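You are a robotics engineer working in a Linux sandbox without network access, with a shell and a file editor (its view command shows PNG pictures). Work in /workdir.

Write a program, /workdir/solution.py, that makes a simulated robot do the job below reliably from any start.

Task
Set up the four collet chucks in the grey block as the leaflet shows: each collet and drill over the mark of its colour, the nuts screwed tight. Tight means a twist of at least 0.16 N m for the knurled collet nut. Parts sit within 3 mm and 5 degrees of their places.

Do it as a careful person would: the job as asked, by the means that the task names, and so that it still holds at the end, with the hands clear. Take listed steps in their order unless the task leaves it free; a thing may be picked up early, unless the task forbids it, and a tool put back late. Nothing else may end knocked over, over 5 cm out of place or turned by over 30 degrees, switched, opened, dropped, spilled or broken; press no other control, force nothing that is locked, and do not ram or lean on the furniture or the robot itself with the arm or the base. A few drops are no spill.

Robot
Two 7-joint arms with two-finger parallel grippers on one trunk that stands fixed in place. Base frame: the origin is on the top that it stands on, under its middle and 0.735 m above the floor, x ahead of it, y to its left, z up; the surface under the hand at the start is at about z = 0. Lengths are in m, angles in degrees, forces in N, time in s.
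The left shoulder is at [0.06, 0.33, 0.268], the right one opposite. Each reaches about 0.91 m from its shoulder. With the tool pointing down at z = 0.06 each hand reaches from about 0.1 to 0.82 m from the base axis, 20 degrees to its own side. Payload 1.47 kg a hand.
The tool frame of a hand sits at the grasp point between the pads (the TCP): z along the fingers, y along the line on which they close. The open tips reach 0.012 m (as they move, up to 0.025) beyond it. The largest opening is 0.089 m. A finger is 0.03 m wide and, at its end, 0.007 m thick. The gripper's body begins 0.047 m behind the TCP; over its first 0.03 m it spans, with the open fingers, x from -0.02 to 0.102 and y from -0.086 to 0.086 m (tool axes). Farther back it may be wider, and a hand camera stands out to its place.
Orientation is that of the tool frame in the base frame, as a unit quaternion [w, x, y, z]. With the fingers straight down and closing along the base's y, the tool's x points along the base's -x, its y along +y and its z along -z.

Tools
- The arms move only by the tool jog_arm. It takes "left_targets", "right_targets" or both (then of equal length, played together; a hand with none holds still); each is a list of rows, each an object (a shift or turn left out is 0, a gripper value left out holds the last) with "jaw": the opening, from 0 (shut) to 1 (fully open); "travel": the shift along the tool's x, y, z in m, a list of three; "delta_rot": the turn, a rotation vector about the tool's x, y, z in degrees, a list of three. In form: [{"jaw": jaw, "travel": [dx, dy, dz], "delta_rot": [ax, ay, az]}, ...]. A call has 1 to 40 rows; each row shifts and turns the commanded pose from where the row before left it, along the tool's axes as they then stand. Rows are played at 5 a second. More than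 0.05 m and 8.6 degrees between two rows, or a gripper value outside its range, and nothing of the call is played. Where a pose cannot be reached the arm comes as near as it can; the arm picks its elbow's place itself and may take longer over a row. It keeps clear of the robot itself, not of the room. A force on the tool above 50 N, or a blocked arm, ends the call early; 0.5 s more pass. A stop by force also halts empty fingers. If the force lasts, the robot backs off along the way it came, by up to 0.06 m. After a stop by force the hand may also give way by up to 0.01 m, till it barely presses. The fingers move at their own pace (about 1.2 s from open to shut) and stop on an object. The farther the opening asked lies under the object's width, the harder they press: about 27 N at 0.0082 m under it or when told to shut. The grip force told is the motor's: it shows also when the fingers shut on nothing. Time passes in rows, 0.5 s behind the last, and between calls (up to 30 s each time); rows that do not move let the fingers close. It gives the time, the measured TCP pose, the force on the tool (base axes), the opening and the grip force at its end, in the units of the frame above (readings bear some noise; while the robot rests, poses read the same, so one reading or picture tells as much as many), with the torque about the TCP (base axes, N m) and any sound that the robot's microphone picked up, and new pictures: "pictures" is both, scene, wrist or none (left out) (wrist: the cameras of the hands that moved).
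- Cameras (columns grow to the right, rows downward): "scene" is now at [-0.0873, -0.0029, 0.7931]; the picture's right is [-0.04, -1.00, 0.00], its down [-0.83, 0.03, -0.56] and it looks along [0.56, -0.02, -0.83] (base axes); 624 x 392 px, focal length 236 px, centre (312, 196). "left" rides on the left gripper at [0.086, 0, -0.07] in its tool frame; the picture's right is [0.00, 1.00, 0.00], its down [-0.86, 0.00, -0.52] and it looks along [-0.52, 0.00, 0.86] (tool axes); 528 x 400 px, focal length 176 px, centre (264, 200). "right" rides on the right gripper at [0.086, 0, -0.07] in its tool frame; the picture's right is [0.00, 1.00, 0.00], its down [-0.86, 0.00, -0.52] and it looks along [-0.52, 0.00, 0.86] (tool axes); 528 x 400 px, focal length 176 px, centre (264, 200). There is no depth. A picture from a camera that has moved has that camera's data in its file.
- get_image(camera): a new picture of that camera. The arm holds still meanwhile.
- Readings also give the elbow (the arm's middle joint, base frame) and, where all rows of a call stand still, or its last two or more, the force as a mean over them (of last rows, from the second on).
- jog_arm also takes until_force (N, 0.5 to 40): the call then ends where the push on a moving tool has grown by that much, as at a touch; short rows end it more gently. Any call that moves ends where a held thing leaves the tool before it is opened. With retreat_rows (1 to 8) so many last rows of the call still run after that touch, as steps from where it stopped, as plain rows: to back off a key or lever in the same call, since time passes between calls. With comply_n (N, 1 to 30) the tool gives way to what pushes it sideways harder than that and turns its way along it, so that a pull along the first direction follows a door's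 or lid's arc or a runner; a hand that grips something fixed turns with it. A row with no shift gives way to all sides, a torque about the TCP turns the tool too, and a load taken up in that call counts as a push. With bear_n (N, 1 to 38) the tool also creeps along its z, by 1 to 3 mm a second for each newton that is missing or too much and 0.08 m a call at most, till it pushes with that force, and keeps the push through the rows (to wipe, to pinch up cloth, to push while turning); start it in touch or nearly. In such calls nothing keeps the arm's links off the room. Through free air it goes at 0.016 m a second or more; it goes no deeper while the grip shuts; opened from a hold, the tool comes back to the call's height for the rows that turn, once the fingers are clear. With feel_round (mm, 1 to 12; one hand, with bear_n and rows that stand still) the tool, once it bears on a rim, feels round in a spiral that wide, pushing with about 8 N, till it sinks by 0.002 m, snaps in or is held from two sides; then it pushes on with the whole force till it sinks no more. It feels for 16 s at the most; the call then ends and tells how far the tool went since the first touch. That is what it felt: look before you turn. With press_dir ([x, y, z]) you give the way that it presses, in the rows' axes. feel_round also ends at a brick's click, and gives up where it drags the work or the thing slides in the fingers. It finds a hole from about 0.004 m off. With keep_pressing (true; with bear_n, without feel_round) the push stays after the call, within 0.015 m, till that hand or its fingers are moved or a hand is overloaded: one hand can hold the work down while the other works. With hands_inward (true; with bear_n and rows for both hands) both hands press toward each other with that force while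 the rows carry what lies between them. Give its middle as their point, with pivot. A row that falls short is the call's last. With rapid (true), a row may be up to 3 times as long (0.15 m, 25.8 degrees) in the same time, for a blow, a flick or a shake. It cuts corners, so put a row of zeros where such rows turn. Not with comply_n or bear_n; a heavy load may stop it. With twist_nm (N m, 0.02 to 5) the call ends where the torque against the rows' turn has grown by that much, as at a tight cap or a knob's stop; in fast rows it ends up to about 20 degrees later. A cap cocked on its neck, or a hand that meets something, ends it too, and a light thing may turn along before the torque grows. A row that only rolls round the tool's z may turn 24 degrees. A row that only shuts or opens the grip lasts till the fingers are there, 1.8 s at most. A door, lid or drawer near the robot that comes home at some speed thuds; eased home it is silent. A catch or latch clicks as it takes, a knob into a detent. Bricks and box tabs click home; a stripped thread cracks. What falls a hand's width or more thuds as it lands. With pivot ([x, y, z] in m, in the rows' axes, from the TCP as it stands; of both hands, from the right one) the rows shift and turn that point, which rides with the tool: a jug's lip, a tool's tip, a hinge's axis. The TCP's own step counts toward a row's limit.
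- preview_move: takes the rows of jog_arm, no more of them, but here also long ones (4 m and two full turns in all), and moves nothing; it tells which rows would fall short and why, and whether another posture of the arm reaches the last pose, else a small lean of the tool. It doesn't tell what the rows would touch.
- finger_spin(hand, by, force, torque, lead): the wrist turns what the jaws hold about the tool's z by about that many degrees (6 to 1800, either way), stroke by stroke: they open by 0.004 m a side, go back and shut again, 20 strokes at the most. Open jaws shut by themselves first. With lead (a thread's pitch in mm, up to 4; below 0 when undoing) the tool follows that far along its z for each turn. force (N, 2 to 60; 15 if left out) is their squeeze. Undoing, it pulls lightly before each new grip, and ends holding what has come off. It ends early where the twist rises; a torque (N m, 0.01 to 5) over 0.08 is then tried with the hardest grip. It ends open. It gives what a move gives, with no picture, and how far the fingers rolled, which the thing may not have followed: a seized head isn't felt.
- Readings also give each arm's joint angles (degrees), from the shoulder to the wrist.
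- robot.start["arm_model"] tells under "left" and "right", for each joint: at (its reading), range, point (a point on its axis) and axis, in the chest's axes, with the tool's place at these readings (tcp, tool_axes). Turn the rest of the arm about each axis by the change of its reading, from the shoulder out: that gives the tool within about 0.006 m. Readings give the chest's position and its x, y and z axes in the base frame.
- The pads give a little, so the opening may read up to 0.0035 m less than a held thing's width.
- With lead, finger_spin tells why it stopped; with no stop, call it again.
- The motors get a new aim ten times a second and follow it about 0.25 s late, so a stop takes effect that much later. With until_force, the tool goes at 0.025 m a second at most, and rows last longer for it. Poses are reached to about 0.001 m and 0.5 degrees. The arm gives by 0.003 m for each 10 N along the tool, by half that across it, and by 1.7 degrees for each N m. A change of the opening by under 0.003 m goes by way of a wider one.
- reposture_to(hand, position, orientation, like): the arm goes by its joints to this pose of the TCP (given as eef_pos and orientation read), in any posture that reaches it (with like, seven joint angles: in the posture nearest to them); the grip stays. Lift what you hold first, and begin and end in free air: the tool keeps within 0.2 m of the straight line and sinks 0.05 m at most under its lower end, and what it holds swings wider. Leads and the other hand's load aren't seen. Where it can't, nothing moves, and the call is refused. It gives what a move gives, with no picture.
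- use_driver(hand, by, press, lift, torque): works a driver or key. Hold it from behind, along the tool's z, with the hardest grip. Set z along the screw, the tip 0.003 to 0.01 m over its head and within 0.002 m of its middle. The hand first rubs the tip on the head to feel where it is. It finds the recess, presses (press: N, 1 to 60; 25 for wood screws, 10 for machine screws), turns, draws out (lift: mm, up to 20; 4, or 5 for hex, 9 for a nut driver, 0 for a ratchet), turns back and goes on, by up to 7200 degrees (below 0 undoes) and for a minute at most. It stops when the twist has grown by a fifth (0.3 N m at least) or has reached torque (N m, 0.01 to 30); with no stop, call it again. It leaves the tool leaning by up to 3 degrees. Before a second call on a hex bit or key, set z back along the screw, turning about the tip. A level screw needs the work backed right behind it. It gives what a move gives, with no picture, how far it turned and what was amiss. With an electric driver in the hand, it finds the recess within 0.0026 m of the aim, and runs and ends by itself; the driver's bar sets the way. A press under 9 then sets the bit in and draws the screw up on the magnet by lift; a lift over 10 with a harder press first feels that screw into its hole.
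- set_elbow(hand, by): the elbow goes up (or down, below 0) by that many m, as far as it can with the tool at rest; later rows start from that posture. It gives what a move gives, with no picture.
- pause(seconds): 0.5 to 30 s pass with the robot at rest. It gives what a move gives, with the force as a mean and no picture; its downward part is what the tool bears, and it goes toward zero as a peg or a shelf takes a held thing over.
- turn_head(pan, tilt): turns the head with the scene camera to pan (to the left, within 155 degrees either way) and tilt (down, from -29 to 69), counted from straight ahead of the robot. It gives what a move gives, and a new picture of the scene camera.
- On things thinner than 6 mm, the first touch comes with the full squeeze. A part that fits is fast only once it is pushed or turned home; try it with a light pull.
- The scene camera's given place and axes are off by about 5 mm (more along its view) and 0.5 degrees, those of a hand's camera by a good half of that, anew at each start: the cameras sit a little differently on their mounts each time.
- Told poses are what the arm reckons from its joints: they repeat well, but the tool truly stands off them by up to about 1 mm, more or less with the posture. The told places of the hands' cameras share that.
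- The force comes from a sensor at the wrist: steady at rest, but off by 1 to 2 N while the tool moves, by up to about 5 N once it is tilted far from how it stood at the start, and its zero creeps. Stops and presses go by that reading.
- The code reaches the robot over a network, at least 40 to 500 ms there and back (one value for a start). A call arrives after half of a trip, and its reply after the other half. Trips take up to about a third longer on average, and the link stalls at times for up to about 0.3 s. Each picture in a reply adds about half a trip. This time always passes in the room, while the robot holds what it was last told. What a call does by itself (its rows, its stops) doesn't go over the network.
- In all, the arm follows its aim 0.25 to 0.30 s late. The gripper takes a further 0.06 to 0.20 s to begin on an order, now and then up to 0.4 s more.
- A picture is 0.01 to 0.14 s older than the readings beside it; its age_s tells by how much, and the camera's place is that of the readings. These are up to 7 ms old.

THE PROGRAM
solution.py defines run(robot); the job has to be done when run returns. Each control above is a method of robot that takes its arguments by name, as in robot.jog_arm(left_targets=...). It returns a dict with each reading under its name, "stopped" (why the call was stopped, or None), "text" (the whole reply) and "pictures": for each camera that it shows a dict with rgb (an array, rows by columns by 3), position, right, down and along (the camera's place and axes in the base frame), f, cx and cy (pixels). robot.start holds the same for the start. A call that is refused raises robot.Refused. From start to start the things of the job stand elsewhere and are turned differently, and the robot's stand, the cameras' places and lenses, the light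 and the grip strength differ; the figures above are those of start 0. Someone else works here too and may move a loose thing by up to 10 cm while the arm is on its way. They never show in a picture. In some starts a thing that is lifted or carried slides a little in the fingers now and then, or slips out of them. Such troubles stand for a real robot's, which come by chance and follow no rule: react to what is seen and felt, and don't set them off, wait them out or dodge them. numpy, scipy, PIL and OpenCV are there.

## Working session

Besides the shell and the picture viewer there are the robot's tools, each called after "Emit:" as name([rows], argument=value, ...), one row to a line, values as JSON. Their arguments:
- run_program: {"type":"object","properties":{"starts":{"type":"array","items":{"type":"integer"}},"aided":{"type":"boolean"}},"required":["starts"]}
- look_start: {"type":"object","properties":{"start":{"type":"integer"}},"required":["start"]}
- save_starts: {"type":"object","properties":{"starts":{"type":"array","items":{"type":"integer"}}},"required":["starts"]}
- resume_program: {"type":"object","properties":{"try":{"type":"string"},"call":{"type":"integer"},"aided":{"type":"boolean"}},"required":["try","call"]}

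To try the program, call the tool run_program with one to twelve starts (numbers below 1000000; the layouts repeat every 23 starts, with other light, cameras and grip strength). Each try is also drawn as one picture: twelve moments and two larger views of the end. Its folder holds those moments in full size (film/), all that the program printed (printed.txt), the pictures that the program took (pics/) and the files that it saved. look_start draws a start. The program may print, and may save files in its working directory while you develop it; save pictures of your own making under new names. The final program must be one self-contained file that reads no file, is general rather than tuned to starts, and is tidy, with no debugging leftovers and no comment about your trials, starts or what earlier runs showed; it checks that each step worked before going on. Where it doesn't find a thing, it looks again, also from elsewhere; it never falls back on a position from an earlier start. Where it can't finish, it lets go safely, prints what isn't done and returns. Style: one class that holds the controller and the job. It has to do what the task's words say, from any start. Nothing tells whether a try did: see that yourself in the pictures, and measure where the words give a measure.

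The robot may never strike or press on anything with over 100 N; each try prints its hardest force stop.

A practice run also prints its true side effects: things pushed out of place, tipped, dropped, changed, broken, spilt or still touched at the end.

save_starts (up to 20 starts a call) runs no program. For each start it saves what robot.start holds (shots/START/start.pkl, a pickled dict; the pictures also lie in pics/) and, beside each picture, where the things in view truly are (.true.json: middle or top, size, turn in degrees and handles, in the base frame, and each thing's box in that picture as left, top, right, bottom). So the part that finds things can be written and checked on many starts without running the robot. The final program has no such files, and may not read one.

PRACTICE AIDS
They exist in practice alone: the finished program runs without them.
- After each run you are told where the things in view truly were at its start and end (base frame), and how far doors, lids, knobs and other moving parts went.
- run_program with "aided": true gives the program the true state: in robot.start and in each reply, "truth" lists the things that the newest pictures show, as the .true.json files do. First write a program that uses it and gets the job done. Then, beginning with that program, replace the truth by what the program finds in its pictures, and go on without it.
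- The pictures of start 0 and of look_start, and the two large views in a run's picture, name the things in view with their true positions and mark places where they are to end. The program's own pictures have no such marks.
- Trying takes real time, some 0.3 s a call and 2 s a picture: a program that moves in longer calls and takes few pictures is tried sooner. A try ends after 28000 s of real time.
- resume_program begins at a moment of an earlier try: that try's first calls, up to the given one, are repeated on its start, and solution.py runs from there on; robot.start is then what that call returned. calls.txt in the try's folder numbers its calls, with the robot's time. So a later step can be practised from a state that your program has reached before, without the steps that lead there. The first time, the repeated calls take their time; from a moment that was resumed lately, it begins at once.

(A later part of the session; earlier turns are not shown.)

```bash
cd /workdir && wc -l src/*.py && cat build.sh && cat src/00_head.py src/10_motion.py
```

```text
  232 src/00_head.py
  278 src/10_motion.py
  242 src/20_vision.py
  319 src/30_find.py
  403 src/40_job.py
 1474 total
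#!/bin/bash
cd /workdir
cat src/00_head.py <(echo) src/10_motion.py <(echo) src/20_vision.py src/30_find.py src/40_job.py dev/wrap.py ${1:-dev/main.py} > solution.py
python3 -c "import solution"; python3 -m pyflakes solution.py 2>/dev/null
"""Sets up four collet chucks in their block: chucks, collets, drills, then the nuts, screwed tight.

A hand pose is [x, y, z, yaw, lean]: the point between the fingertips, the turn about the vertical
(180 puts the hand camera on the far side) and the lean about the line on which the fingers close.
"""
import collections
import functools
import itertools

import cv2
import numpy as np
from scipy import ndimage
from scipy.optimize import least_squares
from scipy.spatial.transform import Rotation

SIDE = {"left": 1, "right": -1}
OTHER = {"left": "right", "right": "left"}
UPPER_ARM, FOREARM, WRIST_OFFSET, HAND_LENGTH = 0.2977, 0.3512, 0.076, 0.2715
UPPER_ARM_CRANK, FOREARM_CRANK = np.radians([10.2, 12.7])
EASY_JOINTS = np.array([(-90, 90), (-43, 90), (-1, 1), (46, 179), (-95, 95), (22, 150), (-165, 165)])
FULL_GAP, HALF_PAD = 0.0888, 0.015
TIP = np.array([0.0, 0.0, 0.0245])
CAMERA = np.array([0.086, 0.0, -0.07])
UP = np.array([0.0, 0.0, 1.0])

COLOURS = ("red", "yellow", "green", "blue")
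HUE = {"red": 1.0, "yellow": 46.0, "green": 120.0, "blue": 230.0}
CONTRAST = {"red": (1.0, -0.7, -0.3), "yellow": (0.5, 0.5, -1.0), "green": (-0.8, 1.0, -0.2),
            "blue": (-0.8, -0.2, 1.0), "dark": (-0.34, -0.33, -0.33)}
FAINTEST_EDGE = 2.5
SIGHT_LINE = np.geomspace(0.0005, 0.11, 22)

# Measures of the block, in its own frame: y runs along the row of holes.
PITCH = 0.075
RAIL_TOP = 0.0515
MARK_OFFSET, MARK_LENGTH, MARK_WIDTH = 0.02625, 0.044, 0.0065
BLOCK_HALF = (0.037, 0.152)

# Measures of the parts, from the foot up.
DRILL_RADIUS = {"red": 0.003, "yellow": 0.004, "green": 0.005, "blue": 0.006}
DRILL_LENGTH = {"red": 0.090, "yellow": 0.096, "green": 0.102, "blue": 0.108}
FLATS, SHANK_WIDTH, NUT_WIDTH = 0.0196, 0.020, 0.0414
# The ways in which a part rests: its axis' angle from the vertical and the height of its foot.
RESTS = {"chuck": [(0, 0.005), (90, 0.0196), (180, 0.086)], "collet": [(0, 0.0), (81, 0.0092), (180, 0.035)],
         "drill": [(0, 0.005), (90, 0.0045)], "nut": [(0, 0.0), (90, 0.021), (180, 0.023)]}
FALLEN_LEVELS = (0.008, 0.022, 0.038, 0.056, 0.075)
HOLDER_TOP, TALLEST_LOOSE = 0.033, 0.12
HOLDER_MARGIN = {"chuck": 0.032, "drill": 0.026}
LEAFLET_HALF_WIDTH, LEAFLET_DEPTH, LEAFLET_TOP = 0.21, 0.148, 0.265
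WORK_HALF_WIDTH = 0.47

# How standing parts are taken: the opening to come with, the hand's leans, and the fingertips' height over the foot.
OPENING = {"chuck": 0.056, "collet": 0.042, "drill": 0.024, "nut": 0.058}
LEANS = {"chuck": (0, -12), "collet": (0, -15), "drill": (0, -15, -30), "nut": (-27,)}
GRIP_HEIGHT = {"chuck": 0.060, "collet": 0.018, "drill": 0.055, "nut": 0.0095}
LEAST_LEAN, MOST_LEAN = -41, 58

# How the parts are set in, in the leaflet's order: the push, and the height of the foot
# on the rim, deep enough to let go, and in its seat.
KINDS = ("chuck", "collet", "drill", "nut")
PUSH = {"chuck": 10, "collet": 5, "drill": 5, "nut": 6}
RIM = {"chuck": 0.044, "collet": 0.092, "drill": 0.1055, "nut": 0.1055}
DEEP = {"chuck": 0.008, "collet": 0.085, "drill": 0.080, "nut": 0.0888}
SEAT = {"chuck": 0.006, "collet": 0.0702, "drill": 0.070, "nut": 0.0865}
PECKS = 0.001 * np.array([(0, 0), (2.2, 0), (-2.2, 0), (0, 2), (0, -2), (2, 2), (-2, 2), (-2, -2), (2, -2), (4.4, 0), (-4.4, 0),
                          (6.5, 0), (-6.5, 0)])

SCREWING_HEIGHT, SCREWING_LEAN, SCREWING_GAP = 0.089, -40.0, 0.05
THREAD_TURN, TIGHT_SEAT = 1020.0, 0.082
# The twist to aim for, and the least that two strokes in a row must take; the task asks for 0.16 N m.
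TIGHT_TWIST, ENOUGH_TWIST = 0.30, 0.22


class Trouble(Exception):
    """A step did not work out."""


def about(axis, degrees):
    return cv2.Rodrigues(np.radians(degrees) * np.eye(3)["xyz".index(axis)])[0]


def tool_axes(yaw, lean):
    return about("z", yaw) @ np.diag([-1.0, 1.0, -1.0]) @ about("y", lean)


def wrapped(degrees, period=360.0):
    return (degrees + period / 2) % period - period / 2


def unit(vectors):
    return vectors / (np.linalg.norm(vectors, axis=-1, keepdims=True) + 1e-12)


def angle_between(first, second, axis):
    return np.arctan2(np.cross(first, second) @ axis, first @ second)


def raised(pose, by):
    return np.add(pose, [0, 0, by, 0, 0])


def at_height(pose, z):
    return np.array([pose[0], pose[1], z, pose[3], pose[4]])


@functools.cache
def pieces(kind, colour):
    """A part as convex pieces: how each stands out in a picture, its (height, radius) profile and its corners.

    The first piece is the one to spot the part by; a profile of one entry is the mouth of a hole.
    """
    if kind == "chuck":
        shape = [("dark", [(0.040, 0.0245), (0.056, 0.0245)]), ("any", [(0.0714, 0.0158), (0.085, 0.0158), (0.086, 0.0148)]),
                 ("dark", [(0.086, 0.0127)]), ("any", [(0.056, 0.0148), (0.0714, 0.0148)]), ("any", [(0.0, 0.01), (0.040, 0.01)])]
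    elif kind == "collet":
        shape = [(colour, [(0.0234, 0.0126), (0.0297, 0.0126), (0.035, 0.0096)]), ("any", [(0.0, 0.0095), (0.022, 0.0113)]),
                 ("not " + colour, [(0.035, DRILL_RADIUS[colour] + 0.001)])]
    elif kind == "drill":
        radius, length = DRILL_RADIUS[colour] - 0.0002, DRILL_LENGTH[colour] - 0.0005
        shape = [("band of " + colour, [(0.038, radius), (0.048, radius)]),
                 ("any", [(0.0, radius), (length - 0.6 * radius, radius), (length, 0.0)])]
    else:
        shape = [("dark", [(0.0, 0.0197), (0.001, 0.0206), (0.0175, 0.0206), (0.023, 0.0177)]),
                 ("dark", [(0.023, 0.0106)]), ("dark", [(0.0, 0.0165)])]
    angles = np.linspace(0, 2 * np.pi, 60, endpoint=False)
    flats = FLATS if kind == "chuck" else 1.0
    return [(channel, np.array(profile),
             np.concatenate([np.column_stack([r * np.cos(angles), np.clip(r * np.sin(angles), -flats, flats), z + 0 * angles])
                             for z, r in profile]))
            for channel, profile in shape]


def shape_of(part):
    return pieces(part["kind"], part["colour"])


def new_part(kind, colour, foot, axes):
    return {"kind": kind, "colour": colour if kind in ("collet", "drill") else None, "foot": np.asarray(foot, float),
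            "axes": axes, "identity": object(), "station": None, "failed grasps": []}


def width_of(part):
    return {"chuck": 0.031, "collet": 0.0255, "nut": NUT_WIDTH}.get(part["kind"]) or 2 * DRILL_RADIUS[part["colour"]]


def corners_of(part):
    return part["foot"] + np.concatenate([corners[::5] for _, _, corners in shape_of(part)]) @ part["axes"].T


def turned(part, rotation, pivot):
    return dict(part, foot=pivot + rotation @ (part["foot"] - pivot), axes=rotation @ part["axes"])


def heading_of(vector):
    return np.degrees(np.arctan2(vector[1], vector[0]))


def along_part(part, height):
    return part["foot"] + height * part["axes"][:, 2]


def eye_height(kind, colour):
    return pieces(kind, colour)[0][1][[0, -1], 0].mean()


def eye_catcher(part):
    """The middle of the piece that a part is spotted by."""
    return along_part(part, eye_height(part["kind"], part["colour"]))


def tilt_of(part):
    return np.degrees(np.arccos(np.clip(part["axes"][2, 2], -1, 1)))


def on_end(part):
    return abs(tilt_of(part) - 90) > 80


def upright(part):
    return tilt_of(part) < 10


def slant_of(axis):
    """The lean at which the hand holds a part upright, given the part's axis in the tool's frame."""
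    return np.degrees(np.arctan2(axis[0], -axis[2]))


def resting_leans(kind, slant):
    """The leans at which a part that is held at a slant can be put on the table, standing if possible."""
    tilts = [tilt for tilt, _ in RESTS[kind] if tilt or kind != "drill"]
    leans = [wrapped(slant + sense * tilt) for tilt in tilts for sense in (1, -1)]
    return [lean for lean in leans if LEAST_LEAN < lean < MOST_LEAN]


def detours(kind, slant):
    """How often a part that is held at a slant must be put down before it can be set in."""
    if LEAST_LEAN < slant < LEANS[kind][0] + 5:
        return 0
    return min((1 + (abs(wrapped(lean - slant)) > 170) for lean in resting_leans(kind, slant)), default=np.inf)


def grip_heights(kind, slant):
    """How far from its foot the fingertips may meet the axis of a fallen part; a chuck's flange is to be kept clear of."""
    across, along = abs(np.sin(np.radians(slant))), np.cos(np.radians(slant))
    if kind == "chuck":
        heights = [face + sense * (HALF_PAD * across if sense * along > 0 else (HALF_PAD + 0.022 * abs(along)) / (across + 0.001))
                   for face, sense in ((0.059, 1), (0.038, -1))]
        return [height for height in heights if 0.008 < height < 0.08]
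    if kind == "drill":
        return [0.046] + [0.025, 0.07] * bool(across > 0.9)
    return [GRIP_HEIGHT[kind] + (0.003 if kind == "collet" else 0.001) * across]


class ChuckSetter:
    """The controller of both arms and the job."""

    def __init__(self, robot):
        self.robot = robot
        self.state = robot.start
        self.aim = {hand: self.measured(hand) for hand in SIDE}
        self.pose = {hand: self.measured_pose(hand) for hand in SIDE}
        self.mount = {hand: np.zeros(6) for hand in SIDE}
        self.held = {hand: None for hand in SIDE}
        self.block = None
        self.order = COLOURS
        self.parts = []
        self.boxes = {}
        self.leaflet = None
        self.last_seen = np.array([0.45, 0.0])
        self.attempts = collections.Counter()
        self.tight = set()

    # ------------------------------------------------------------------ arms

    def measured(self, hand):
        """The TCP's position and the tool's axes as the arm tells them."""
        w, x, y, z = self.state[hand + "_orientation"]
        return np.array(self.state[hand + "_eef_pos"]), Rotation.from_quat([x, y, z, w]).as_matrix()

    def measured_pose(self, hand):
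        """The hand pose, its yaw counted as far round as the wrist is wound."""
        position, axes = self.measured(hand)
        tip = position + axes @ TIP
        yaw = np.degrees(np.arctan2(-axes[0, 1], axes[1, 1]))
        wound = self.easy_yaw(hand, tip) + SIDE[hand] * self.state[hand + "_joint angles"][6]
        return np.array([*tip, wound + wrapped(yaw - wound), np.degrees(np.arctan2(axes[2, 0], -axes[2, 2]))])

    def gap(self, hand):
        return self.state[hand + "_finger_gap"]

    def force(self, hand):
        return np.array(self.state[hand + "_contact_force"])

    def shoulder(self, hand):
        return np.array([0.06, 0.33 * SIDE[hand], 0.268])

    def easy_yaw(self, hand, place):
        """The yaw at which the last wrist joint stands in the middle of its range."""
        dx, dy = np.asarray(place)[:2] - self.shoulder(hand)[:2]
        return 180.0 + np.degrees(np.arctan2(dy, dx))

    def posture(self, hand, pose):
        """The joint angles that give a pose with the elbow straight above the line to the wrist."""
        ahead, _, along = tool_axes(*pose[3:]).T
        reach = pose[:3] - HAND_LENGTH * along - self.shoulder(hand)
        forearm = reach * [1, 1, 0]
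        for _ in range(6):
            offset = unit(forearm - (forearm @ along) * along)
            wrist = reach - WRIST_OFFSET * offset
            stretch, heading = np.linalg.norm(wrist), np.arctan2(wrist[1], wrist[0])
            spread = (UPPER_ARM ** 2 + stretch ** 2 - FOREARM ** 2) / (2 * UPPER_ARM * stretch)
            rise = np.arcsin(wrist[2] / stretch) + np.arccos(np.clip(spread, -1, 1))
            slope = np.arctan2(wrist[2] - UPPER_ARM * np.sin(rise), np.hypot(*wrist[:2]) - UPPER_ARM * np.cos(rise)) - FOREARM_CRANK
            forearm = np.array([np.cos(heading) * np.cos(slope), np.sin(heading) * np.cos(slope), np.sin(slope)])
        pitch, side = np.pi / 2 - UPPER_ARM_CRANK - rise, SIDE[hand]
        roll = angle_between(np.cross(UP, forearm), np.cross(forearm, along), forearm)
        return np.degrees([-side * heading, pitch, 0.0, np.pi / 2 - pitch - slope, -side * roll, np.arccos(forearm @ along),
                           -side * angle_between(offset, ahead, along)])

    def arm_room(self, hand, joints):
        """How far the upper arm, which is wider than it is thick, stays from the leaflet's top edge."""
        if self.leaflet is None:
            return np.inf
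        edge = self.leaflet[0] - self.shoulder(hand) + np.outer(np.linspace(-1, 1, 21) * LEAFLET_HALF_WIDTH, self.leaflet[1][:, 1])
        under, aside, _ = (edge @ about("z", -SIDE[hand] * joints[0]) @ about("y", joints[1])).T
        return np.hypot(under, np.maximum(np.abs(aside) - 0.035, 0)).min() - 0.053

    def reaches(self, hand, pose):
        """Whether the arm takes a pose with ease, clear of the leaflet and with its elbow not behind the robot."""
        joints = self.posture(hand, pose)
        return (all(EASY_JOINTS[:, 0] < joints) and all(joints < EASY_JOINTS[:, 1]) and self.arm_room(hand, joints) > 0.006
                and abs(pose[3] - self.easy_yaw(hand, pose)) < 145)

    def straighten(self, hand, pose=None):
        """Goes by the joints to a pose in free air, with the elbow straight up."""
        pose = self.pose[hand] if pose is None else np.asarray(pose, float)
        axes = tool_axes(*pose[3:])
        self.state = self.robot.reposture_to(hand=hand, position=(pose[:3] - axes @ TIP).tolist(),
                                             orientation=np.roll(Rotation.from_matrix(axes).as_quat(), 1).tolist(),
                                             like=self.posture(hand, pose).round(1).tolist())
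        self.pose[hand], self.aim[hand] = pose, (pose[:3] - axes @ TIP, axes)
        if self.state["stopped"]:
            self.pose[hand], self.aim[hand] = self.measured_pose(hand), self.measured(hand)
            raise Trouble(self.state["stopped"])

    def jog(self, hand, rows, **options):
        """Plays rows; returns why they were stopped, if they were."""
        for first in range(0, len(rows), 40):
            self.state = self.robot.jog_arm(**{hand + "_targets": rows[first:first + 40]}, **options)
            if self.state["stopped"]:
                break
        return self.state["stopped"]

    def rows_through(self, hand, poses, step, turn):
        """Rows that lead through the poses, the hand poses on the way, and the aim that they leave."""
        position, axes = self.aim[hand]
        rows, track = [], [self.pose[hand]]
        for goal in poses:
            start, change = track[-1], np.asarray(goal, float) - track[-1]
            swing = np.hypot(*change[3:])
            count = int(np.ceil(max(np.linalg.norm(change[:3]) / step, swing / turn, 1) - 1e-6))
            for pose in start + change * np.linspace(0, 1, count + 1)[1:, None]:
                goal_axes = tool_axes(*pose[3:])
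                while True:
                    shift = axes.T @ (pose[:3] - goal_axes @ TIP - position)
                    rotation = Rotation.from_matrix(axes.T @ goal_axes).as_rotvec(degrees=True)
                    pieces = int(max(np.linalg.norm(shift) / 0.049, np.linalg.norm(rotation) / 8.45)) + 1
                    # The robot rounds the rows, so the aim is carried on from the rounded values.
                    shift, rotation = np.round(shift / pieces, 4), np.round(rotation / pieces, 1)
                    rows.append({"travel": shift.tolist(), "delta_rot": rotation.tolist()})
                    position, axes = position + axes @ shift, axes @ Rotation.from_rotvec(rotation, degrees=True).as_matrix()
                    if pieces == 1:
                        break
                track.append(pose)
        return rows, np.array(track), (position, axes)

    def move(self, hand, *poses, step=0.04, turn=8.0, gap=None, **options):
        """Moves through the poses in straight lines; returns whether a stop that was asked for ended it."""
        rows, track, aim = self.rows_through(hand, poses, step, turn)
        if gap is not None:
            rows[0]["jaw"] = min(1.0, gap / FULL_GAP)
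        stopped = self.jog(hand, rows, **options)
        reached, pose = self.measured_pose(hand), track[-1]
        if stopped:
            fine = ndimage.zoom(track, (20, 1), order=1)
            pose = fine[np.argmin(np.linalg.norm((fine - reached) * [1, 1, 1, 0.002, 0.002], axis=1))]
            aim = pose[:3] - tool_axes(*pose[3:]) @ TIP, tool_axes(*pose[3:])
        short = np.linalg.norm(reached[:3] - pose[:3]) > 0.006 or np.abs(reached[3:] - pose[3:]).max() > 4
        if short or "bear_n" in options or "the measured one" in (stopped or ""):
            pose, aim = reached, self.measured(hand)
        self.pose[hand], self.aim[hand] = pose, aim
        if stopped and (not options or "blocked" in stopped or "left the tool" in stopped):
            raise Trouble(stopped)
        if short and not options:
            raise Trouble("the %s hand fell short of its aim" % hand)
        return bool(stopped)

    def set_gap(self, hand, gap):
        """Opens or shuts the fingers and returns the opening that they came to."""
        self.jog(hand, [{"jaw": min(1.0, gap / FULL_GAP)}])
        return self.gap(hand)

    def lower(self, hand, z, force, step=0.003):
        """Lowers the fingertips to a height or to a touch, and returns the height reached."""
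        self.move(hand, at_height(self.pose[hand], z), step=step, until_force=force)
        return self.measured_pose(hand)[2]

    # ------------------------------------------------------------------ room for the hands

    @staticmethod
    def finger_boxes(gap):
        """Boxes (low and high corner, tool frame) that enclose both fingers with their links."""
        pad = gap / 2
        tip = np.interp(gap, [0.026, 0.042, 0.06, FULL_GAP], [0.0253, 0.024, 0.0212, 0.012])
        knuckle = np.interp(gap, [0.0, 0.02, 0.05, FULL_GAP], [0.054, 0.063, 0.076, 0.086])
        boxes = [[(-0.015, pad, tip - 0.037), (0.015, pad + 0.007, tip)],
                 [(-0.008, pad + 0.007, tip - 0.045), (0.008, pad + 0.014, tip - 0.008)],
                 [(-0.0135, min(pad, 0.028), -0.05), (0.0135, pad + 0.019, tip - 0.037)]]
        for share in (0.25, 0.5, 0.75, 1.0):
            y = pad + 0.019 + share * (knuckle - pad - 0.019)
            boxes.append([(-0.006, y - 0.009, -0.07), (0.006, y, tip - 0.038 - 0.029 * share)])
        boxes = np.array(boxes)
        return np.concatenate([boxes, boxes * [1, -1, 1]])

    def hand_points(self, gap):
        """Points on the edges, undersides and backs of the fingers, the gripper's body, the camera and the wrist."""
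        body = [[(-0.021, -0.053, -0.06), (0.028, 0.053, -0.047)], [(-0.03, -0.053, -0.15), (0.036, 0.053, -0.068)],
                [(-0.057, -0.018, -0.12), (-0.03, 0.018, -0.08)], [(0.07, -0.022, -0.1), (0.104, 0.022, -0.064)],
                [(-0.045, -0.04, -0.29), (0.045, 0.04, -0.155)]]
        points = []
        for low, high in [*self.finger_boxes(gap), *np.array(body)]:
            wide = np.abs(high - low)[1] > 0.03
            lines = [np.linspace(a, b, int(abs(b - a) / (0.008 if wide else 0.004)) + 2) for a, b in zip(low, high)]
            grid = np.stack(np.meshgrid(*lines, indexing="ij"), -1)
            points += [grid[:, :, -1], grid[[0, 0, -1, -1], [0, -1, 0, -1]], grid[:int(wide), :, ::2]]
        return np.concatenate([p.reshape(-1, 3) for p in points]) - TIP

    def distances(self, points, spare=()):
        """How far each point is from everything known that stands on the table."""
        def to_prism(beside, top):
            above = points[:, 2] - top
            return np.where((beside > 0) & (above > 0), np.hypot(beside, above), np.maximum(beside, above))

        least = np.ones(len(points))
        if self.leaflet is not None:
            ahead, aside, above = ((points - self.leaflet[0]) @ self.leaflet[1]).T
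            before = (ahead * LEAFLET_TOP + above * LEAFLET_DEPTH) / np.hypot(LEAFLET_TOP, LEAFLET_DEPTH)
            least = np.max([before, np.abs(aside) - LEAFLET_HALF_WIDTH, above], axis=0)
        for centre, yaw, half, top in self.boxes.values():
            local = np.abs((points[:, :2] - centre) @ about("z", yaw)[:2, :2]) - half
            least = np.minimum(least, to_prism(np.maximum(local[:, 0], local[:, 1]), top))
        low, high = points[:, :2].min(axis=0) - 0.06, points[:, :2].max(axis=0) + 0.06
        spared = [part["identity"] for part in (*spare, *self.held.values()) if part]
        for part in self.parts:
            if part["identity"] not in spared:
                for x, y, radius, top in self.columns(part):
                    if low[0] < x < high[0] and low[1] < y < high[1]:
                        least = np.minimum(least, to_prism(np.hypot(points[:, 0] - x, points[:, 1] - y) - radius, top))
        return least

    def clearance(self, points, spare=()):
        return self.distances(points, spare).min()

    @staticmethod
    def columns(part):
        """Upright cylinders (x, y, radius, top) that enclose a part."""
        axis, columns = part["axes"][:, 2], []
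        for _, profile, _ in pieces(part["kind"], part["colour"]):
            if len(profile) > 1:
                (first, last), radius, slant = profile[[0, -1], 0], profile[:, 1].max(), np.hypot(*axis[:2])
                centres = part["foot"] + np.outer(np.linspace(first, last, int((last - first) * slant / 0.006) + 2), axis)
                if slant < 0.02:
                    centres = centres[[np.argmax(centres[:, 2])]]
                columns += [(x, y, radius, z + radius * slant) for x, y, z in centres]
        return columns

    def room(self, pose, points, spare=()):
        return self.clearance(pose[:3] + points @ tool_axes(*pose[3:]).T, spare)

    def best_pose(self, hand, poses, gap, spare=(), enough=0.008, least=0.0015):
        """Of the poses, in their order, the first with enough room, else the one with the most."""
        points = self.hand_points(gap)
        best, most = None, least
        for pose in poses:
            pose = np.asarray(pose, float)
            if self.reaches(hand, pose) and self.reaches(hand, at_height(pose, max(pose[2], 0.18))):
                room = self.room(pose, points, spare)
                if room >= enough:
                    return pose
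                if room > most:
                    best, most = pose, room
        return best

    def safe_height(self, hand, stages, gap, by_joints):
        """How high the fingertips must be for the hand and what it holds to pass through four poses."""
        points = self.hand_points(max(self.gap(hand), gap or 0))[::3]
        if self.held[hand]:
            points = np.concatenate([points, corners_of(self.held[hand]["grip"])])
        legs = [np.linspace(a, b, int(np.linalg.norm((b - a) / [0.012, 0.012, 1, 10, 10])) + 2) for a, b in zip(stages, stages[1:])]
        if by_joints:
            ends = (legs[1][[0, -1], :2] - self.shoulder(hand)[:2]) @ [1, 1j]
            arc = np.linspace(*np.abs(ends), len(legs[1])) * np.exp(1j * np.linspace(*np.angle(ends), len(legs[1])))
            legs[1][:, :2] = self.shoulder(hand)[:2] + np.column_stack([arc.real, arc.imag])
        swept = np.concatenate([at_height(pose, 0)[:3] + points @ tool_axes(*pose[3:]).T for leg in legs for pose in leg])
        height = max(pose[2] for pose in stages)
        while self.clearance(swept + height * UP) < (0.025 if by_joints else 0.014) and height < 0.33:
            height += 0.006
        return height

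    def travel(self, hand, goal, gap=None):
        """Goes up, across and down to a pose. A lean that raises the camera is taken up and given up on the spot."""
        start, goal, part = self.pose[hand], np.asarray(goal, float), self.held[hand]
        stages = [start, np.append(start[:4], min(start[4], 0)), np.append(goal[:4], min(goal[4], 0)), goal]
        far = np.linalg.norm((goal - start)[:2]) > 0.05
        height = self.safe_height(hand, stages, gap, by_joints=far and not part)
        up, leaving, arriving, over = (at_height(pose, height) for pose in stages)
        step = 0.025 if part else 0.04
        if part or not far:
            self.move(hand, up, leaving, arriving, step=step)
        elif np.abs(leaving - start).max() > 0.001:
            self.move(hand, up, leaving)
        if far and (not part or abs(self.state[hand + "_joint angles"][2]) > 15):
            self.straighten(hand, arriving)
        if goal[4] > 0:
            self.move(hand, over)
        if gap and abs(gap - self.gap(hand)) > 0.003:
            self.set_gap(hand, gap)
        if height > max(goal[2], TALLEST_LOOSE) + 0.001:
            self.move(hand, at_height(goal, max(goal[2], TALLEST_LOOSE)), step=step)
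        if self.pose[hand][2] > goal[2] + 0.001 and self.lower(hand, goal[2], 6, step=0.005) > goal[2] + 0.004:
            raise Trouble("the %s hand met something on its way down" % hand)

    def park(self, hand):
        """Takes a hand to its own side, out of the way of the other."""
        middle = 0.0 if self.block is None else self.block[1]
        y = max(middle + 0.36, 0.33) if hand == "left" else min(middle - 0.36, -0.31)
        goal = np.array([0.46, y, 0.23, 180.0, 0.0])
        if np.abs(goal - self.pose[hand]).max() > 0.02:
            self.travel(hand, goal, gap=None if self.held[hand] else 0.03)

    def use(self, hand):
        self.park(OTHER[hand])

    def unwind(self):
        """Brings both arms to their own sides, and turns the wrists back from the ends of their range."""
        for hand in SIDE:
            wound = self.pose[hand][3] - self.easy_yaw(hand, self.pose[hand])
            self.straighten(hand, [0.46, 0.31 * SIDE[hand], 0.25, 180 + np.clip(wound, -150, 150), 0])
            self.move(hand, [0.46, 0.31 * SIDE[hand], 0.23, 180, 0])
```

```bash
cd /workdir && cat src/40_job.py
```

```text
    # ------------------------------------------------------------------ taking a part

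    def loose(self, kind, colour):
        return [part for part in self.parts if part["kind"] == kind and part["colour"] in (None, colour) and not part["station"]]

    def placed(self, kind, colour):
        return next((part for part in self.parts if part["kind"] == kind and part["station"] == colour), None)

    def may_work_at(self, hand, pose):
        """Whether fingertips and wrist keep away from the other, parked hand and from the ends of the table."""
        tip, wrist = SIDE[hand] * (pose[1] - self.block[1] - np.array([0, HAND_LENGTH]) * tool_axes(*pose[3:])[1, 2])
        return min(tip, wrist) > -0.18 and max(tip, wrist - 0.04) < WORK_HALF_WIDTH + 0.04 * SIDE[hand]

    def strain(self, hand, pose):
        """Grows as the upper arm comes down, and steeply as it nears the leaflet."""
        joints = self.posture(hand, np.asarray(pose, float))
        return 4 * max(0.0, joints[1] - 28) + 8000 * max(0.0, 0.022 - self.arm_room(hand, joints))

    def awkwardness(self, hand, pose, yaw=180.0):
        return abs(pose[3] - yaw) + self.strain(hand, pose)

    def handiest(self, places, lean):
        """Both hands, first the one that reaches some places with less strain."""
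        return sorted(SIDE, key=lambda hand: max(self.strain(hand, [x, y, 0.06, 180, lean]) - SIDE[hand] * y for x, y in places))

    def grasp_at(self, hand, part, height, yaw, lean):
        """The pose with the pads over a part's axis, as far as what the part rests on allows."""
        tip, easy = along_part(part, height), self.easy_yaw(hand, part["foot"])
        if not upright(part):
            axis, along = part["axes"][:, 2], tool_axes(yaw, lean)[:, 2]
            tip += max(0.0, 0.008 - HALF_PAD * abs(along @ axis)) * unit(along - (along @ axis) * axis)
            floor = max(corners_of(part)[:, 2].min(), 0.0) + (-0.001 if part["kind"] == "drill" else 0.0015)
            tip[2] = max(tip[2], floor + HALF_PAD * abs(np.sin(np.radians(lean))))
        return np.array([*tip, easy + wrapped(yaw - easy), lean])

    def standing_grasps(self, hand, part):
        """The ways to take a standing part, best first."""
        kind = part["kind"]
        turn = wrapped(self.block[2] + 90 - heading_of(part["axes"][:, 0]), 180) if kind == "chuck" else 0.0

        def hidden(pose):
            eye = pose[:3] + tool_axes(*pose[3:]) @ (CAMERA - TIP)
            return self.clearance(np.linspace(eye_catcher(part), eye, 40)[7:], [part]) < 0.005

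        poses = [self.grasp_at(hand, part, GRIP_HEIGHT[kind], yaw, lean) for yaw in range(0, 360, 10) for lean in LEANS[kind]]
        return sorted(poses, key=lambda pose: (hidden(pose), self.awkwardness(hand, pose, 180 - 10 * SIDE[hand] - turn / 2) - 4 * pose[4]))

    def fallen_grasps(self, hand, part, most_detours):
        """The ways to take a fallen part, first those that get it into its seat soonest."""
        kind, axis, rated = part["kind"], part["axes"][:, 2], []
        yaws = range(0, 360, 15) if on_end(part) else [heading_of(axis), heading_of(-axis)]
        for yaw, lean in itertools.product(yaws, range(-30, MOST_LEAN, 3)):
            slant = slant_of(axis @ tool_axes(yaw, lean))
            needed = max(detours(kind, slant + error) for error in (-2, 2))
            for height in grip_heights(kind, slant) if needed <= most_detours else ():
                pose = self.grasp_at(hand, part, height, yaw, lean)
                rated.append((200 * needed + abs(lean) + 0.1 * abs(pose[3] - 180) + self.strain(hand, pose), pose))
        return [pose for _, pose in sorted(rated, key=lambda pair: pair[0])]

    def choose_grasp(self, hand, part, most_detours=2, without=None, **room):
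        """The best grasp that there is room for, also if another part were gone; those that have failed come last."""
        poses = self.standing_grasps(hand, part) if upright(part) else self.fallen_grasps(hand, part, most_detours)
        poses = [pose for pose in poses if self.may_work_at(hand, pose)]
        poses.sort(key=lambda pose: any(np.abs(wrapped(pose[3:] - failed[3:], 180)).max() < 25 for failed in part["failed grasps"]))
        return self.best_pose(hand, poses, OPENING[part["kind"]], spare=[part, without], **room)

    def choose_hand(self, part, colour, without=None):
        """The hand that can best take a part to the station of a colour, or None."""
        hands = self.handiest([part["foot"][:2], self.station(colour)], LEANS[part["kind"]][0])
        return next((hand for most_detours, hand in itertools.product((0, 2), hands)
                     if self.choose_grasp(hand, part, most_detours, without) is not None), None)

    def come_round(self, hand, part):
        """Brings the open fingers round a part, following it if it has been moved a little."""
        for _ in range(4):
            pose = self.choose_grasp(hand, part)
            if pose is None:
                raise Trouble("there is no room to take it")
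            hover = corners_of(part)[:, 2].max() + 0.018 + HALF_PAD * abs(np.sin(np.radians(pose[4])))
            self.travel(hand, at_height(pose, hover), gap=OPENING[part["kind"]])
            for lowered in (False, True):
                before = dict(part)
                if not self.sight([self.look(hand)], part):
                    self.forget(part)
                    raise Trouble("it is no longer where it was seen")
                turn = 0.0 if on_end(part) else wrapped(heading_of(part["axes"][:, 2]) - heading_of(before["axes"][:, 2]))
                shift = (part["foot"] + about("z", turn) @ (pose[:3] - before["foot"]) - pose[:3])[:2]
                if np.linalg.norm(shift) > 0.004 or abs(turn) > 10:
                    break
                pose = pose + [*shift, 0, turn, 0]
                if np.linalg.norm(shift) > 0.0004 or abs(turn) > 1:
                    self.move(hand, at_height(pose, self.pose[hand][2]))
                if lowered:
                    return
                if self.lower(hand, pose[2], 4, step=0.005) > pose[2] + 0.0035:
                    part["failed grasps"].append(pose)
                    break
            self.move(hand, at_height(self.pose[hand], hover), step=0.015)
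        raise Trouble("the fingers did not get round it")

    def pick(self, hand, part):
        self.use(hand)
        self.come_round(hand, part)
        by_shank = part["kind"] == "chuck" and (self.pose[hand][:3] - eye_catcher(part)) @ part["axes"][:, 2] < 0
        if abs(self.set_gap(hand, 0) - (SHANK_WIDTH if by_shank else width_of(part))) > 0.0035:
            self.set_gap(hand, OPENING[part["kind"]])
            self.forget(part)
            raise Trouble("the fingers did not close on it")
        part["stood at"] = self.pose[hand] if upright(part) else None
        self.take_hold(hand, part)
        self.move(hand, raised(self.pose[hand], 0.04), step=0.012)

    def take_hold(self, hand, part):
        """Notes how a part sits between the fingers, which bring its axis into their middle plane."""
        tip, tool = self.measured_pose(hand)[:3], self.measured(hand)[1]
        axes = tool.T @ part["axes"]
        squared = cv2.Rodrigues(np.cross(axes[:, 2], unit(axes[:, 2] * [1, 0, 1])))[0]
        part["grip"] = new_part(part["kind"], part["colour"], tool.T @ (part["foot"] - tip) * [1, 0, 1], squared @ axes)
        self.held[hand] = part

    def carried(self, hand, pose=None):
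        """A copy of the held part, where it is with the hand as it stands or in a pose."""
        part, pose = self.held[hand], pose if pose is None else np.asarray(pose, float)
        tip, tool = (self.measured_pose(hand)[:3], self.measured(hand)[1]) if pose is None else (pose[:3], tool_axes(*pose[3:]))
        return dict(part, foot=tip + tool @ part["grip"]["foot"], axes=tool @ part["grip"]["axes"])

    def slant(self, hand):
        return slant_of(self.held[hand]["grip"]["axes"][:, 2])

    def still_holds(self, hand):
        return self.gap(hand) > 0.4 * width_of(self.held[hand])

    def let_go(self, hand):
        """Opens the fingers and lifts them off the part, which is returned as it was left."""
        part = self.held[hand]
        part.update(self.carried(hand))
        self.set_gap(hand, OPENING[part["kind"]])
        self.held[hand] = None
        self.move(hand, raised(self.pose[hand], 0.03), step=0.015)
        return part

    def put_down(self, hand, pose):
        self.travel(hand, raised(pose, 0.04))
        self.lower(hand, pose[2] - 0.006, 4)
        self.last_seen = self.let_go(hand)["foot"][:2]

    def free_spot(self, hand):
        """The pose that puts the held part on the table where it can be taken better than it is held now."""
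        kind = self.held[hand]["kind"]
        spots = [(x, self.block[1] + SIDE[hand] * y) for x in np.arange(0.37, 0.59, 0.03) for y in np.arange(-0.09, 0.38, 0.03)]
        spots.sort(key=lambda spot: np.hypot(*(spot - self.pose[hand][:2])))
        for lean, margin in itertools.product(resting_leans(kind, self.slant(hand))[:1], (0.04, 0.02, 0.01)):
            height = -corners_of(self.carried(hand, [0, 0, 0, 0, lean]))[:, 2].min()
            for spot, turn in itertools.product(spots, (0, -80, 80)):
                pose = np.array([*spot, height, self.easy_yaw(hand, spot) + turn, lean])
                part = self.carried(hand, pose)
                if (self.clearance(corners_of(part)) > margin and self.may_work_at(hand, pose)
                        and self.best_pose(hand, [pose], OPENING[kind], least=0.008) is not None):
                    grasp = self.choose_grasp(hand, part, int(tilt_of(part) > 170), enough=margin / 2, least=margin / 2)
                    if grasp is not None and self.strain(hand, grasp) < 2 / margin:
                        return pose
        raise Trouble("there is no free spot to put it on")

    # ------------------------------------------------------------------ setting a part in

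    def holding(self, hand, foot, yaw):
        """The pose that holds the part upright with its foot at a point."""
        lean = self.slant(hand)
        return np.array([*(foot - self.carried(hand, [0, 0, 0, yaw, lean])["foot"]), yaw, lean])

    def flats_along_rails(self, hand, yaw):
        """The nearest yaw at which the held chuck's flats lie along the rails."""
        chuck = self.carried(hand, self.holding(hand, np.zeros(3), yaw))
        return yaw + wrapped(self.block[2] + 90 - heading_of(chuck["axes"][:, 0]), 180)

    def seating_yaw(self, hand, colour):
        kind = self.held[hand]["kind"]
        yaws = [self.flats_along_rails(hand, yaw) for yaw in (90, 270)] if kind == "chuck" else range(90, 271, 10)
        poses = [self.holding(hand, [*self.station(colour), SEAT[kind]], yaw) for yaw in yaws]
        pose = self.best_pose(hand, sorted(poses, key=lambda pose: self.awkwardness(hand, pose)), OPENING[kind], enough=0.004)
        if pose is None:
            raise Trouble("there is no room to set it in")
        return pose[3]

    def insert(self, hand, colour):
        """Lowers the held part into its seat, feeling round for it if need be; returns whether it was felt to bottom."""
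        kind, yaw = self.held[hand]["kind"], self.seating_yaw(hand, colour)
        entry = {"chuck": RAIL_TOP, "nut": SEAT["drill"] + DRILL_LENGTH[colour]}.get(kind, RIM[kind])
        self.travel(hand, self.holding(hand, [*self.station(colour), entry + 0.018], yaw))
        view = self.look(hand)
        self.sight_held(hand, view)
        place, above = self.station_in(view, colour), entry + 0.006
        offsets, turns, offset, turn = list(PECKS), [2.5, -2.5, 5, -5, 8, -8], np.zeros(2), 0.0
        while offsets and turns:
            aim = place + about("z", yaw)[:2, :2] @ offset
            yaw = self.flats_along_rails(hand, yaw) if kind == "chuck" else yaw
            over = self.holding(hand, [*aim, above], yaw + turn)
            if over[2] > self.pose[hand][2]:
                self.move(hand, at_height(self.pose[hand], over[2]), step=0.006)
            self.move(hand, at_height(over, self.pose[hand][2]), step=0.004, turn=2)
            self.lower(hand, over[2] - above + SEAT[kind] - 0.004, PUSH[kind])
            if not self.still_holds(hand):
                raise Trouble("it slipped out of the fingers")
            if self.carried(hand)["foot"][2] > DEEP[kind]:
                self.sight_held(hand, self.look(hand))
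            height = self.carried(hand)["foot"][2]
            self.note("lowered", kind, colour, offset * 1000, turn, height * 1000, self.force(hand))
            if height < DEEP[kind]:
                return abs(height - SEAT[kind]) < 0.0015
            if kind == "chuck" and height < 0.016:
                turn, above = turns.pop(0), 0.016
            else:
                offset, above = offsets.pop(0), max(height, RIM[kind]) + 0.004
        raise Trouble("it did not go into its seat")

    def check_seat(self, hand, part, colour):
        """Looks whether a part that was let go has sunk into its seat."""
        self.forget(part)
        seat = SEAT[part["kind"]]
        found = self.in_seat(self.look(hand), part, colour, seat)
        for yaw in (180, 180 - 50 * SIDE[hand]):
            if not found:
                self.travel(hand, [*self.station(colour) + [0.02, 0], 0.2, yaw, 0], gap=FULL_GAP)
                found = self.in_seat(self.look(hand), part, colour, seat)
        if found:
            part.update(found)
            self.parts.append(part)
        if not found or found["foot"][2] > seat + 0.0028:
            raise Trouble("it does not sit in its seat")

    def set_in(self, hand, colour):
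        """Sets the held part in, and makes sure by feel or by sight that it sits in its seat."""
        try:
            bottomed = self.insert(hand, colour)
        except Trouble:
            if self.still_holds(hand) or np.hypot(*(self.pose[hand][:2] - self.station(colour))) > 0.02:
                raise
            bottomed = False
        part = self.let_go(hand)
        if not bottomed:
            self.check_seat(hand, part, colour)
        part.update(station=colour, foot=np.array([*self.station(colour), SEAT[part["kind"]]]), axes=about("z", self.block[2] + 90))

    def bring(self, kind, colour):
        """Takes a part to the station of a colour or, if that takes several steps, does the next of them."""
        parts = sorted(self.loose(kind, colour), key=lambda part: (upright(part), -part["foot"][1]))
        for part in parts:
            hand = self.choose_hand(part, colour)
            if hand:
                self.pick(hand, part)
                if part["stood at"] is None and detours(kind, self.slant(hand)):
                    return self.put_down(hand, self.free_spot(hand))
                return self.set_in(hand, colour)
        for part, other in itertools.product(parts, self.parts):
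            if other["kind"] in ("collet", "nut") and not other["station"] and 0 < np.linalg.norm(other["foot"] - part["foot"]) < 0.13:
                hand = self.choose_hand(part, colour, without=other) and self.choose_hand(other, colour)
                if hand:
                    self.pick(hand, other)
                    return self.put_down(hand, self.free_spot(hand))
        self.last_seen = parts[0]["foot"][:2]
        self.attempts[kind, colour] += 3
        raise Trouble("there is no room to take it")

    def set_all(self, kind):
        """One step of the leaflet: a part of a kind goes to each station that is ready for it."""
        below = KINDS[:KINDS.index(kind)]
        while True:
            colours = [colour for colour in self.order if all(self.placed(other, colour) for other in below)
                       and not self.placed(kind, colour) and self.attempts[kind, colour] < 12]
            if not colours:
                return
            colours.sort(key=lambda colour: self.station(colour)[1] * (1 if kind in ("collet", "drill") else -1))
            colour = min(colours, key=lambda colour: self.attempts[kind, colour] // 4)
            self.attempts[kind, colour] += 1
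            try:
                if self.attempts[kind, colour] > 1 or not self.loose(kind, colour):
                    self.search(kind, colour)
                self.bring(kind, colour)
            except (Trouble, self.robot.Refused) as trouble:
                print("The %s for the %s mark: %s" % (kind, colour, trouble))
                self.recover()

    def recover(self):
        """After a mishap, leaves both hands empty and above everything."""
        for hand in SIDE:
            try:
                if self.held[hand] and self.still_holds(hand):
                    pose = self.held[hand]["stood at"]
                    self.put_down(hand, self.free_spot(hand) if pose is None else pose)
            except (Trouble, self.robot.Refused) as trouble:
                print("The %s could not be put back: %s" % (self.held[hand]["kind"], trouble))
                self.lower(hand, 0.02, 4)
            if self.held[hand]:
                self.forget(self.carried(hand))
                self.held[hand] = None
            if self.state[hand + "_finger_force"] > 3:
                self.set_gap(hand, self.gap(hand) + 0.012)
            if self.pose[hand][2] < 0.19:
                self.move(hand, at_height(self.pose[hand], 0.2), step=0.02)

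    # ------------------------------------------------------------------ screwing

    def twist(self, hand, centre):
        """The torque on the hand about the vertical through a place."""
        lever = self.measured(hand)[0] - [*centre, 0.0]
        return self.state[hand + "_ft_torque"][2] + np.cross(lever, self.force(hand))[2]

    def stroke(self, hand, pose_at, first, last, pace):
        """Turns the nut between the open fingers by one stroke; returns how far it went and the twist that it took."""
        centre = pose_at(first)[:2]
        self.move(hand, pose_at(first))
        idle = self.twist(hand, centre)
        if abs(self.set_gap(hand, 0) - NUT_WIDTH) > 0.0035:
            raise Trouble("the fingers did not close on it")
        while self.pose[hand][3] > last + 0.5 and self.twist(hand, centre) - idle < TIGHT_TWIST:
            if self.twist(hand, centre) - idle < 0.1 and self.pose[hand][3] > last + 4:
                self.move(hand, pose_at(last), turn=pace, twist_nm=0.18)
                if self.twist(hand, centre) - idle >= 0.1 or self.pose[hand][3] < last + 0.5:
                    continue
            self.move(hand, pose_at(max(last, self.pose[hand][3] - 4)))
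        loaded = self.twist(hand, centre)
        self.note("stroke", first - self.pose[hand][3], loaded - idle, self.force(hand))
        self.set_gap(hand, SCREWING_GAP)
        return first - self.pose[hand][3], loaded - self.twist(hand, centre)

    def tighten(self, colour):
        """Screws a nut down. The drill is too long to go inside the hand, so the hand leans and swings round it."""
        nut = self.placed("nut", colour)
        hand = self.handiest([nut["foot"][:2]], SCREWING_LEAN)[0]
        points, own = self.hand_points(SCREWING_GAP), [self.placed(kind, colour) for kind in ("chuck", "collet", "nut")]

        def pose_at(yaw):
            return np.array([*nut["foot"][:2], SCREWING_HEIGHT, yaw, SCREWING_LEAN])

        def end_of_swing(sense):
            for yaw in middle + sense * np.arange(1, 71):
                pose = pose_at(yaw)
                if not self.reaches(hand, pose) or self.strain(hand, pose) > most or self.room(pose, points, own) < 0.004:
                    break
            return yaw - sense

        middle = 180 + self.block[2]
        most = self.strain(hand, pose_at(middle)) + 60
        first, last = end_of_swing(1), end_of_swing(-1)
        self.note("swing", colour, hand, first, last, most)
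        if first - last < 12:
            raise Trouble("there is no room to turn it")
        self.use(hand)
        self.travel(hand, pose_at(middle), gap=SCREWING_GAP)
        total, hard_strokes = 0.0, 0
        while hard_strokes < 2 and total < 1600:
            turn, twist = self.stroke(hand, pose_at, first, last, 8 if total + first - last < THREAD_TURN else 4)
            total += max(turn, 10)
            hard_strokes = hard_strokes + 1 if twist > ENOUGH_TWIST else 0
        self.move(hand, pose_at(middle))
        self.move(hand, raised(pose_at(middle), 0.045), step=0.015)
        found = self.in_seat(self.look(hand), nut, colour, TIGHT_SEAT)
        self.note("screwed", colour, total, twist)
        if hard_strokes < 2:
            raise Trouble("it did not come tight")
        if total < 0.8 * THREAD_TURN and not (found and found["foot"][2] < TIGHT_SEAT + 0.002):
            raise Trouble("it jammed before it was down")
        self.tight.add(colour)

    def tighten_all(self):
        for colour in sorted(self.order, key=lambda colour: self.station(colour)[1]) * 2:
            if self.placed("nut", colour) and colour not in self.tight:
                try:
                    self.tighten(colour)
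                except (Trouble, self.robot.Refused) as trouble:
                    print("The nut at the %s mark: %s" % (colour, trouble))
                    self.recover()

    # ------------------------------------------------------------------ the job

    def get_bearings(self):
        self.unwind()
        self.find_leaflet()
        self.find_block()
        views = []
        for hand in SIDE:
            self.use(hand)
            self.calibrate(hand)
            views += self.survey(hand)
        self.take_stock(views, fallen=False)

    def report(self):
        undone = ["the %s at the %s mark is not set" % pair for pair in itertools.product(KINDS, COLOURS) if not self.placed(*pair)]
        undone += ["the nut at the %s mark is not tight" % colour for colour in COLOURS if colour not in self.tight]
        print("Not done: " + "; ".join(undone) + "." if undone else "All four chucks are set up and their nuts are tight.")

    def run(self):
        try:
            self.get_bearings()
            for kind in KINDS:
                self.set_all(kind)
            self.tighten_all()
            for hand in SIDE:
                self.park(hand)
        except (Trouble, self.robot.Refused) as trouble:
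            print("Stopped: %s" % trouble)
        self.report()
```

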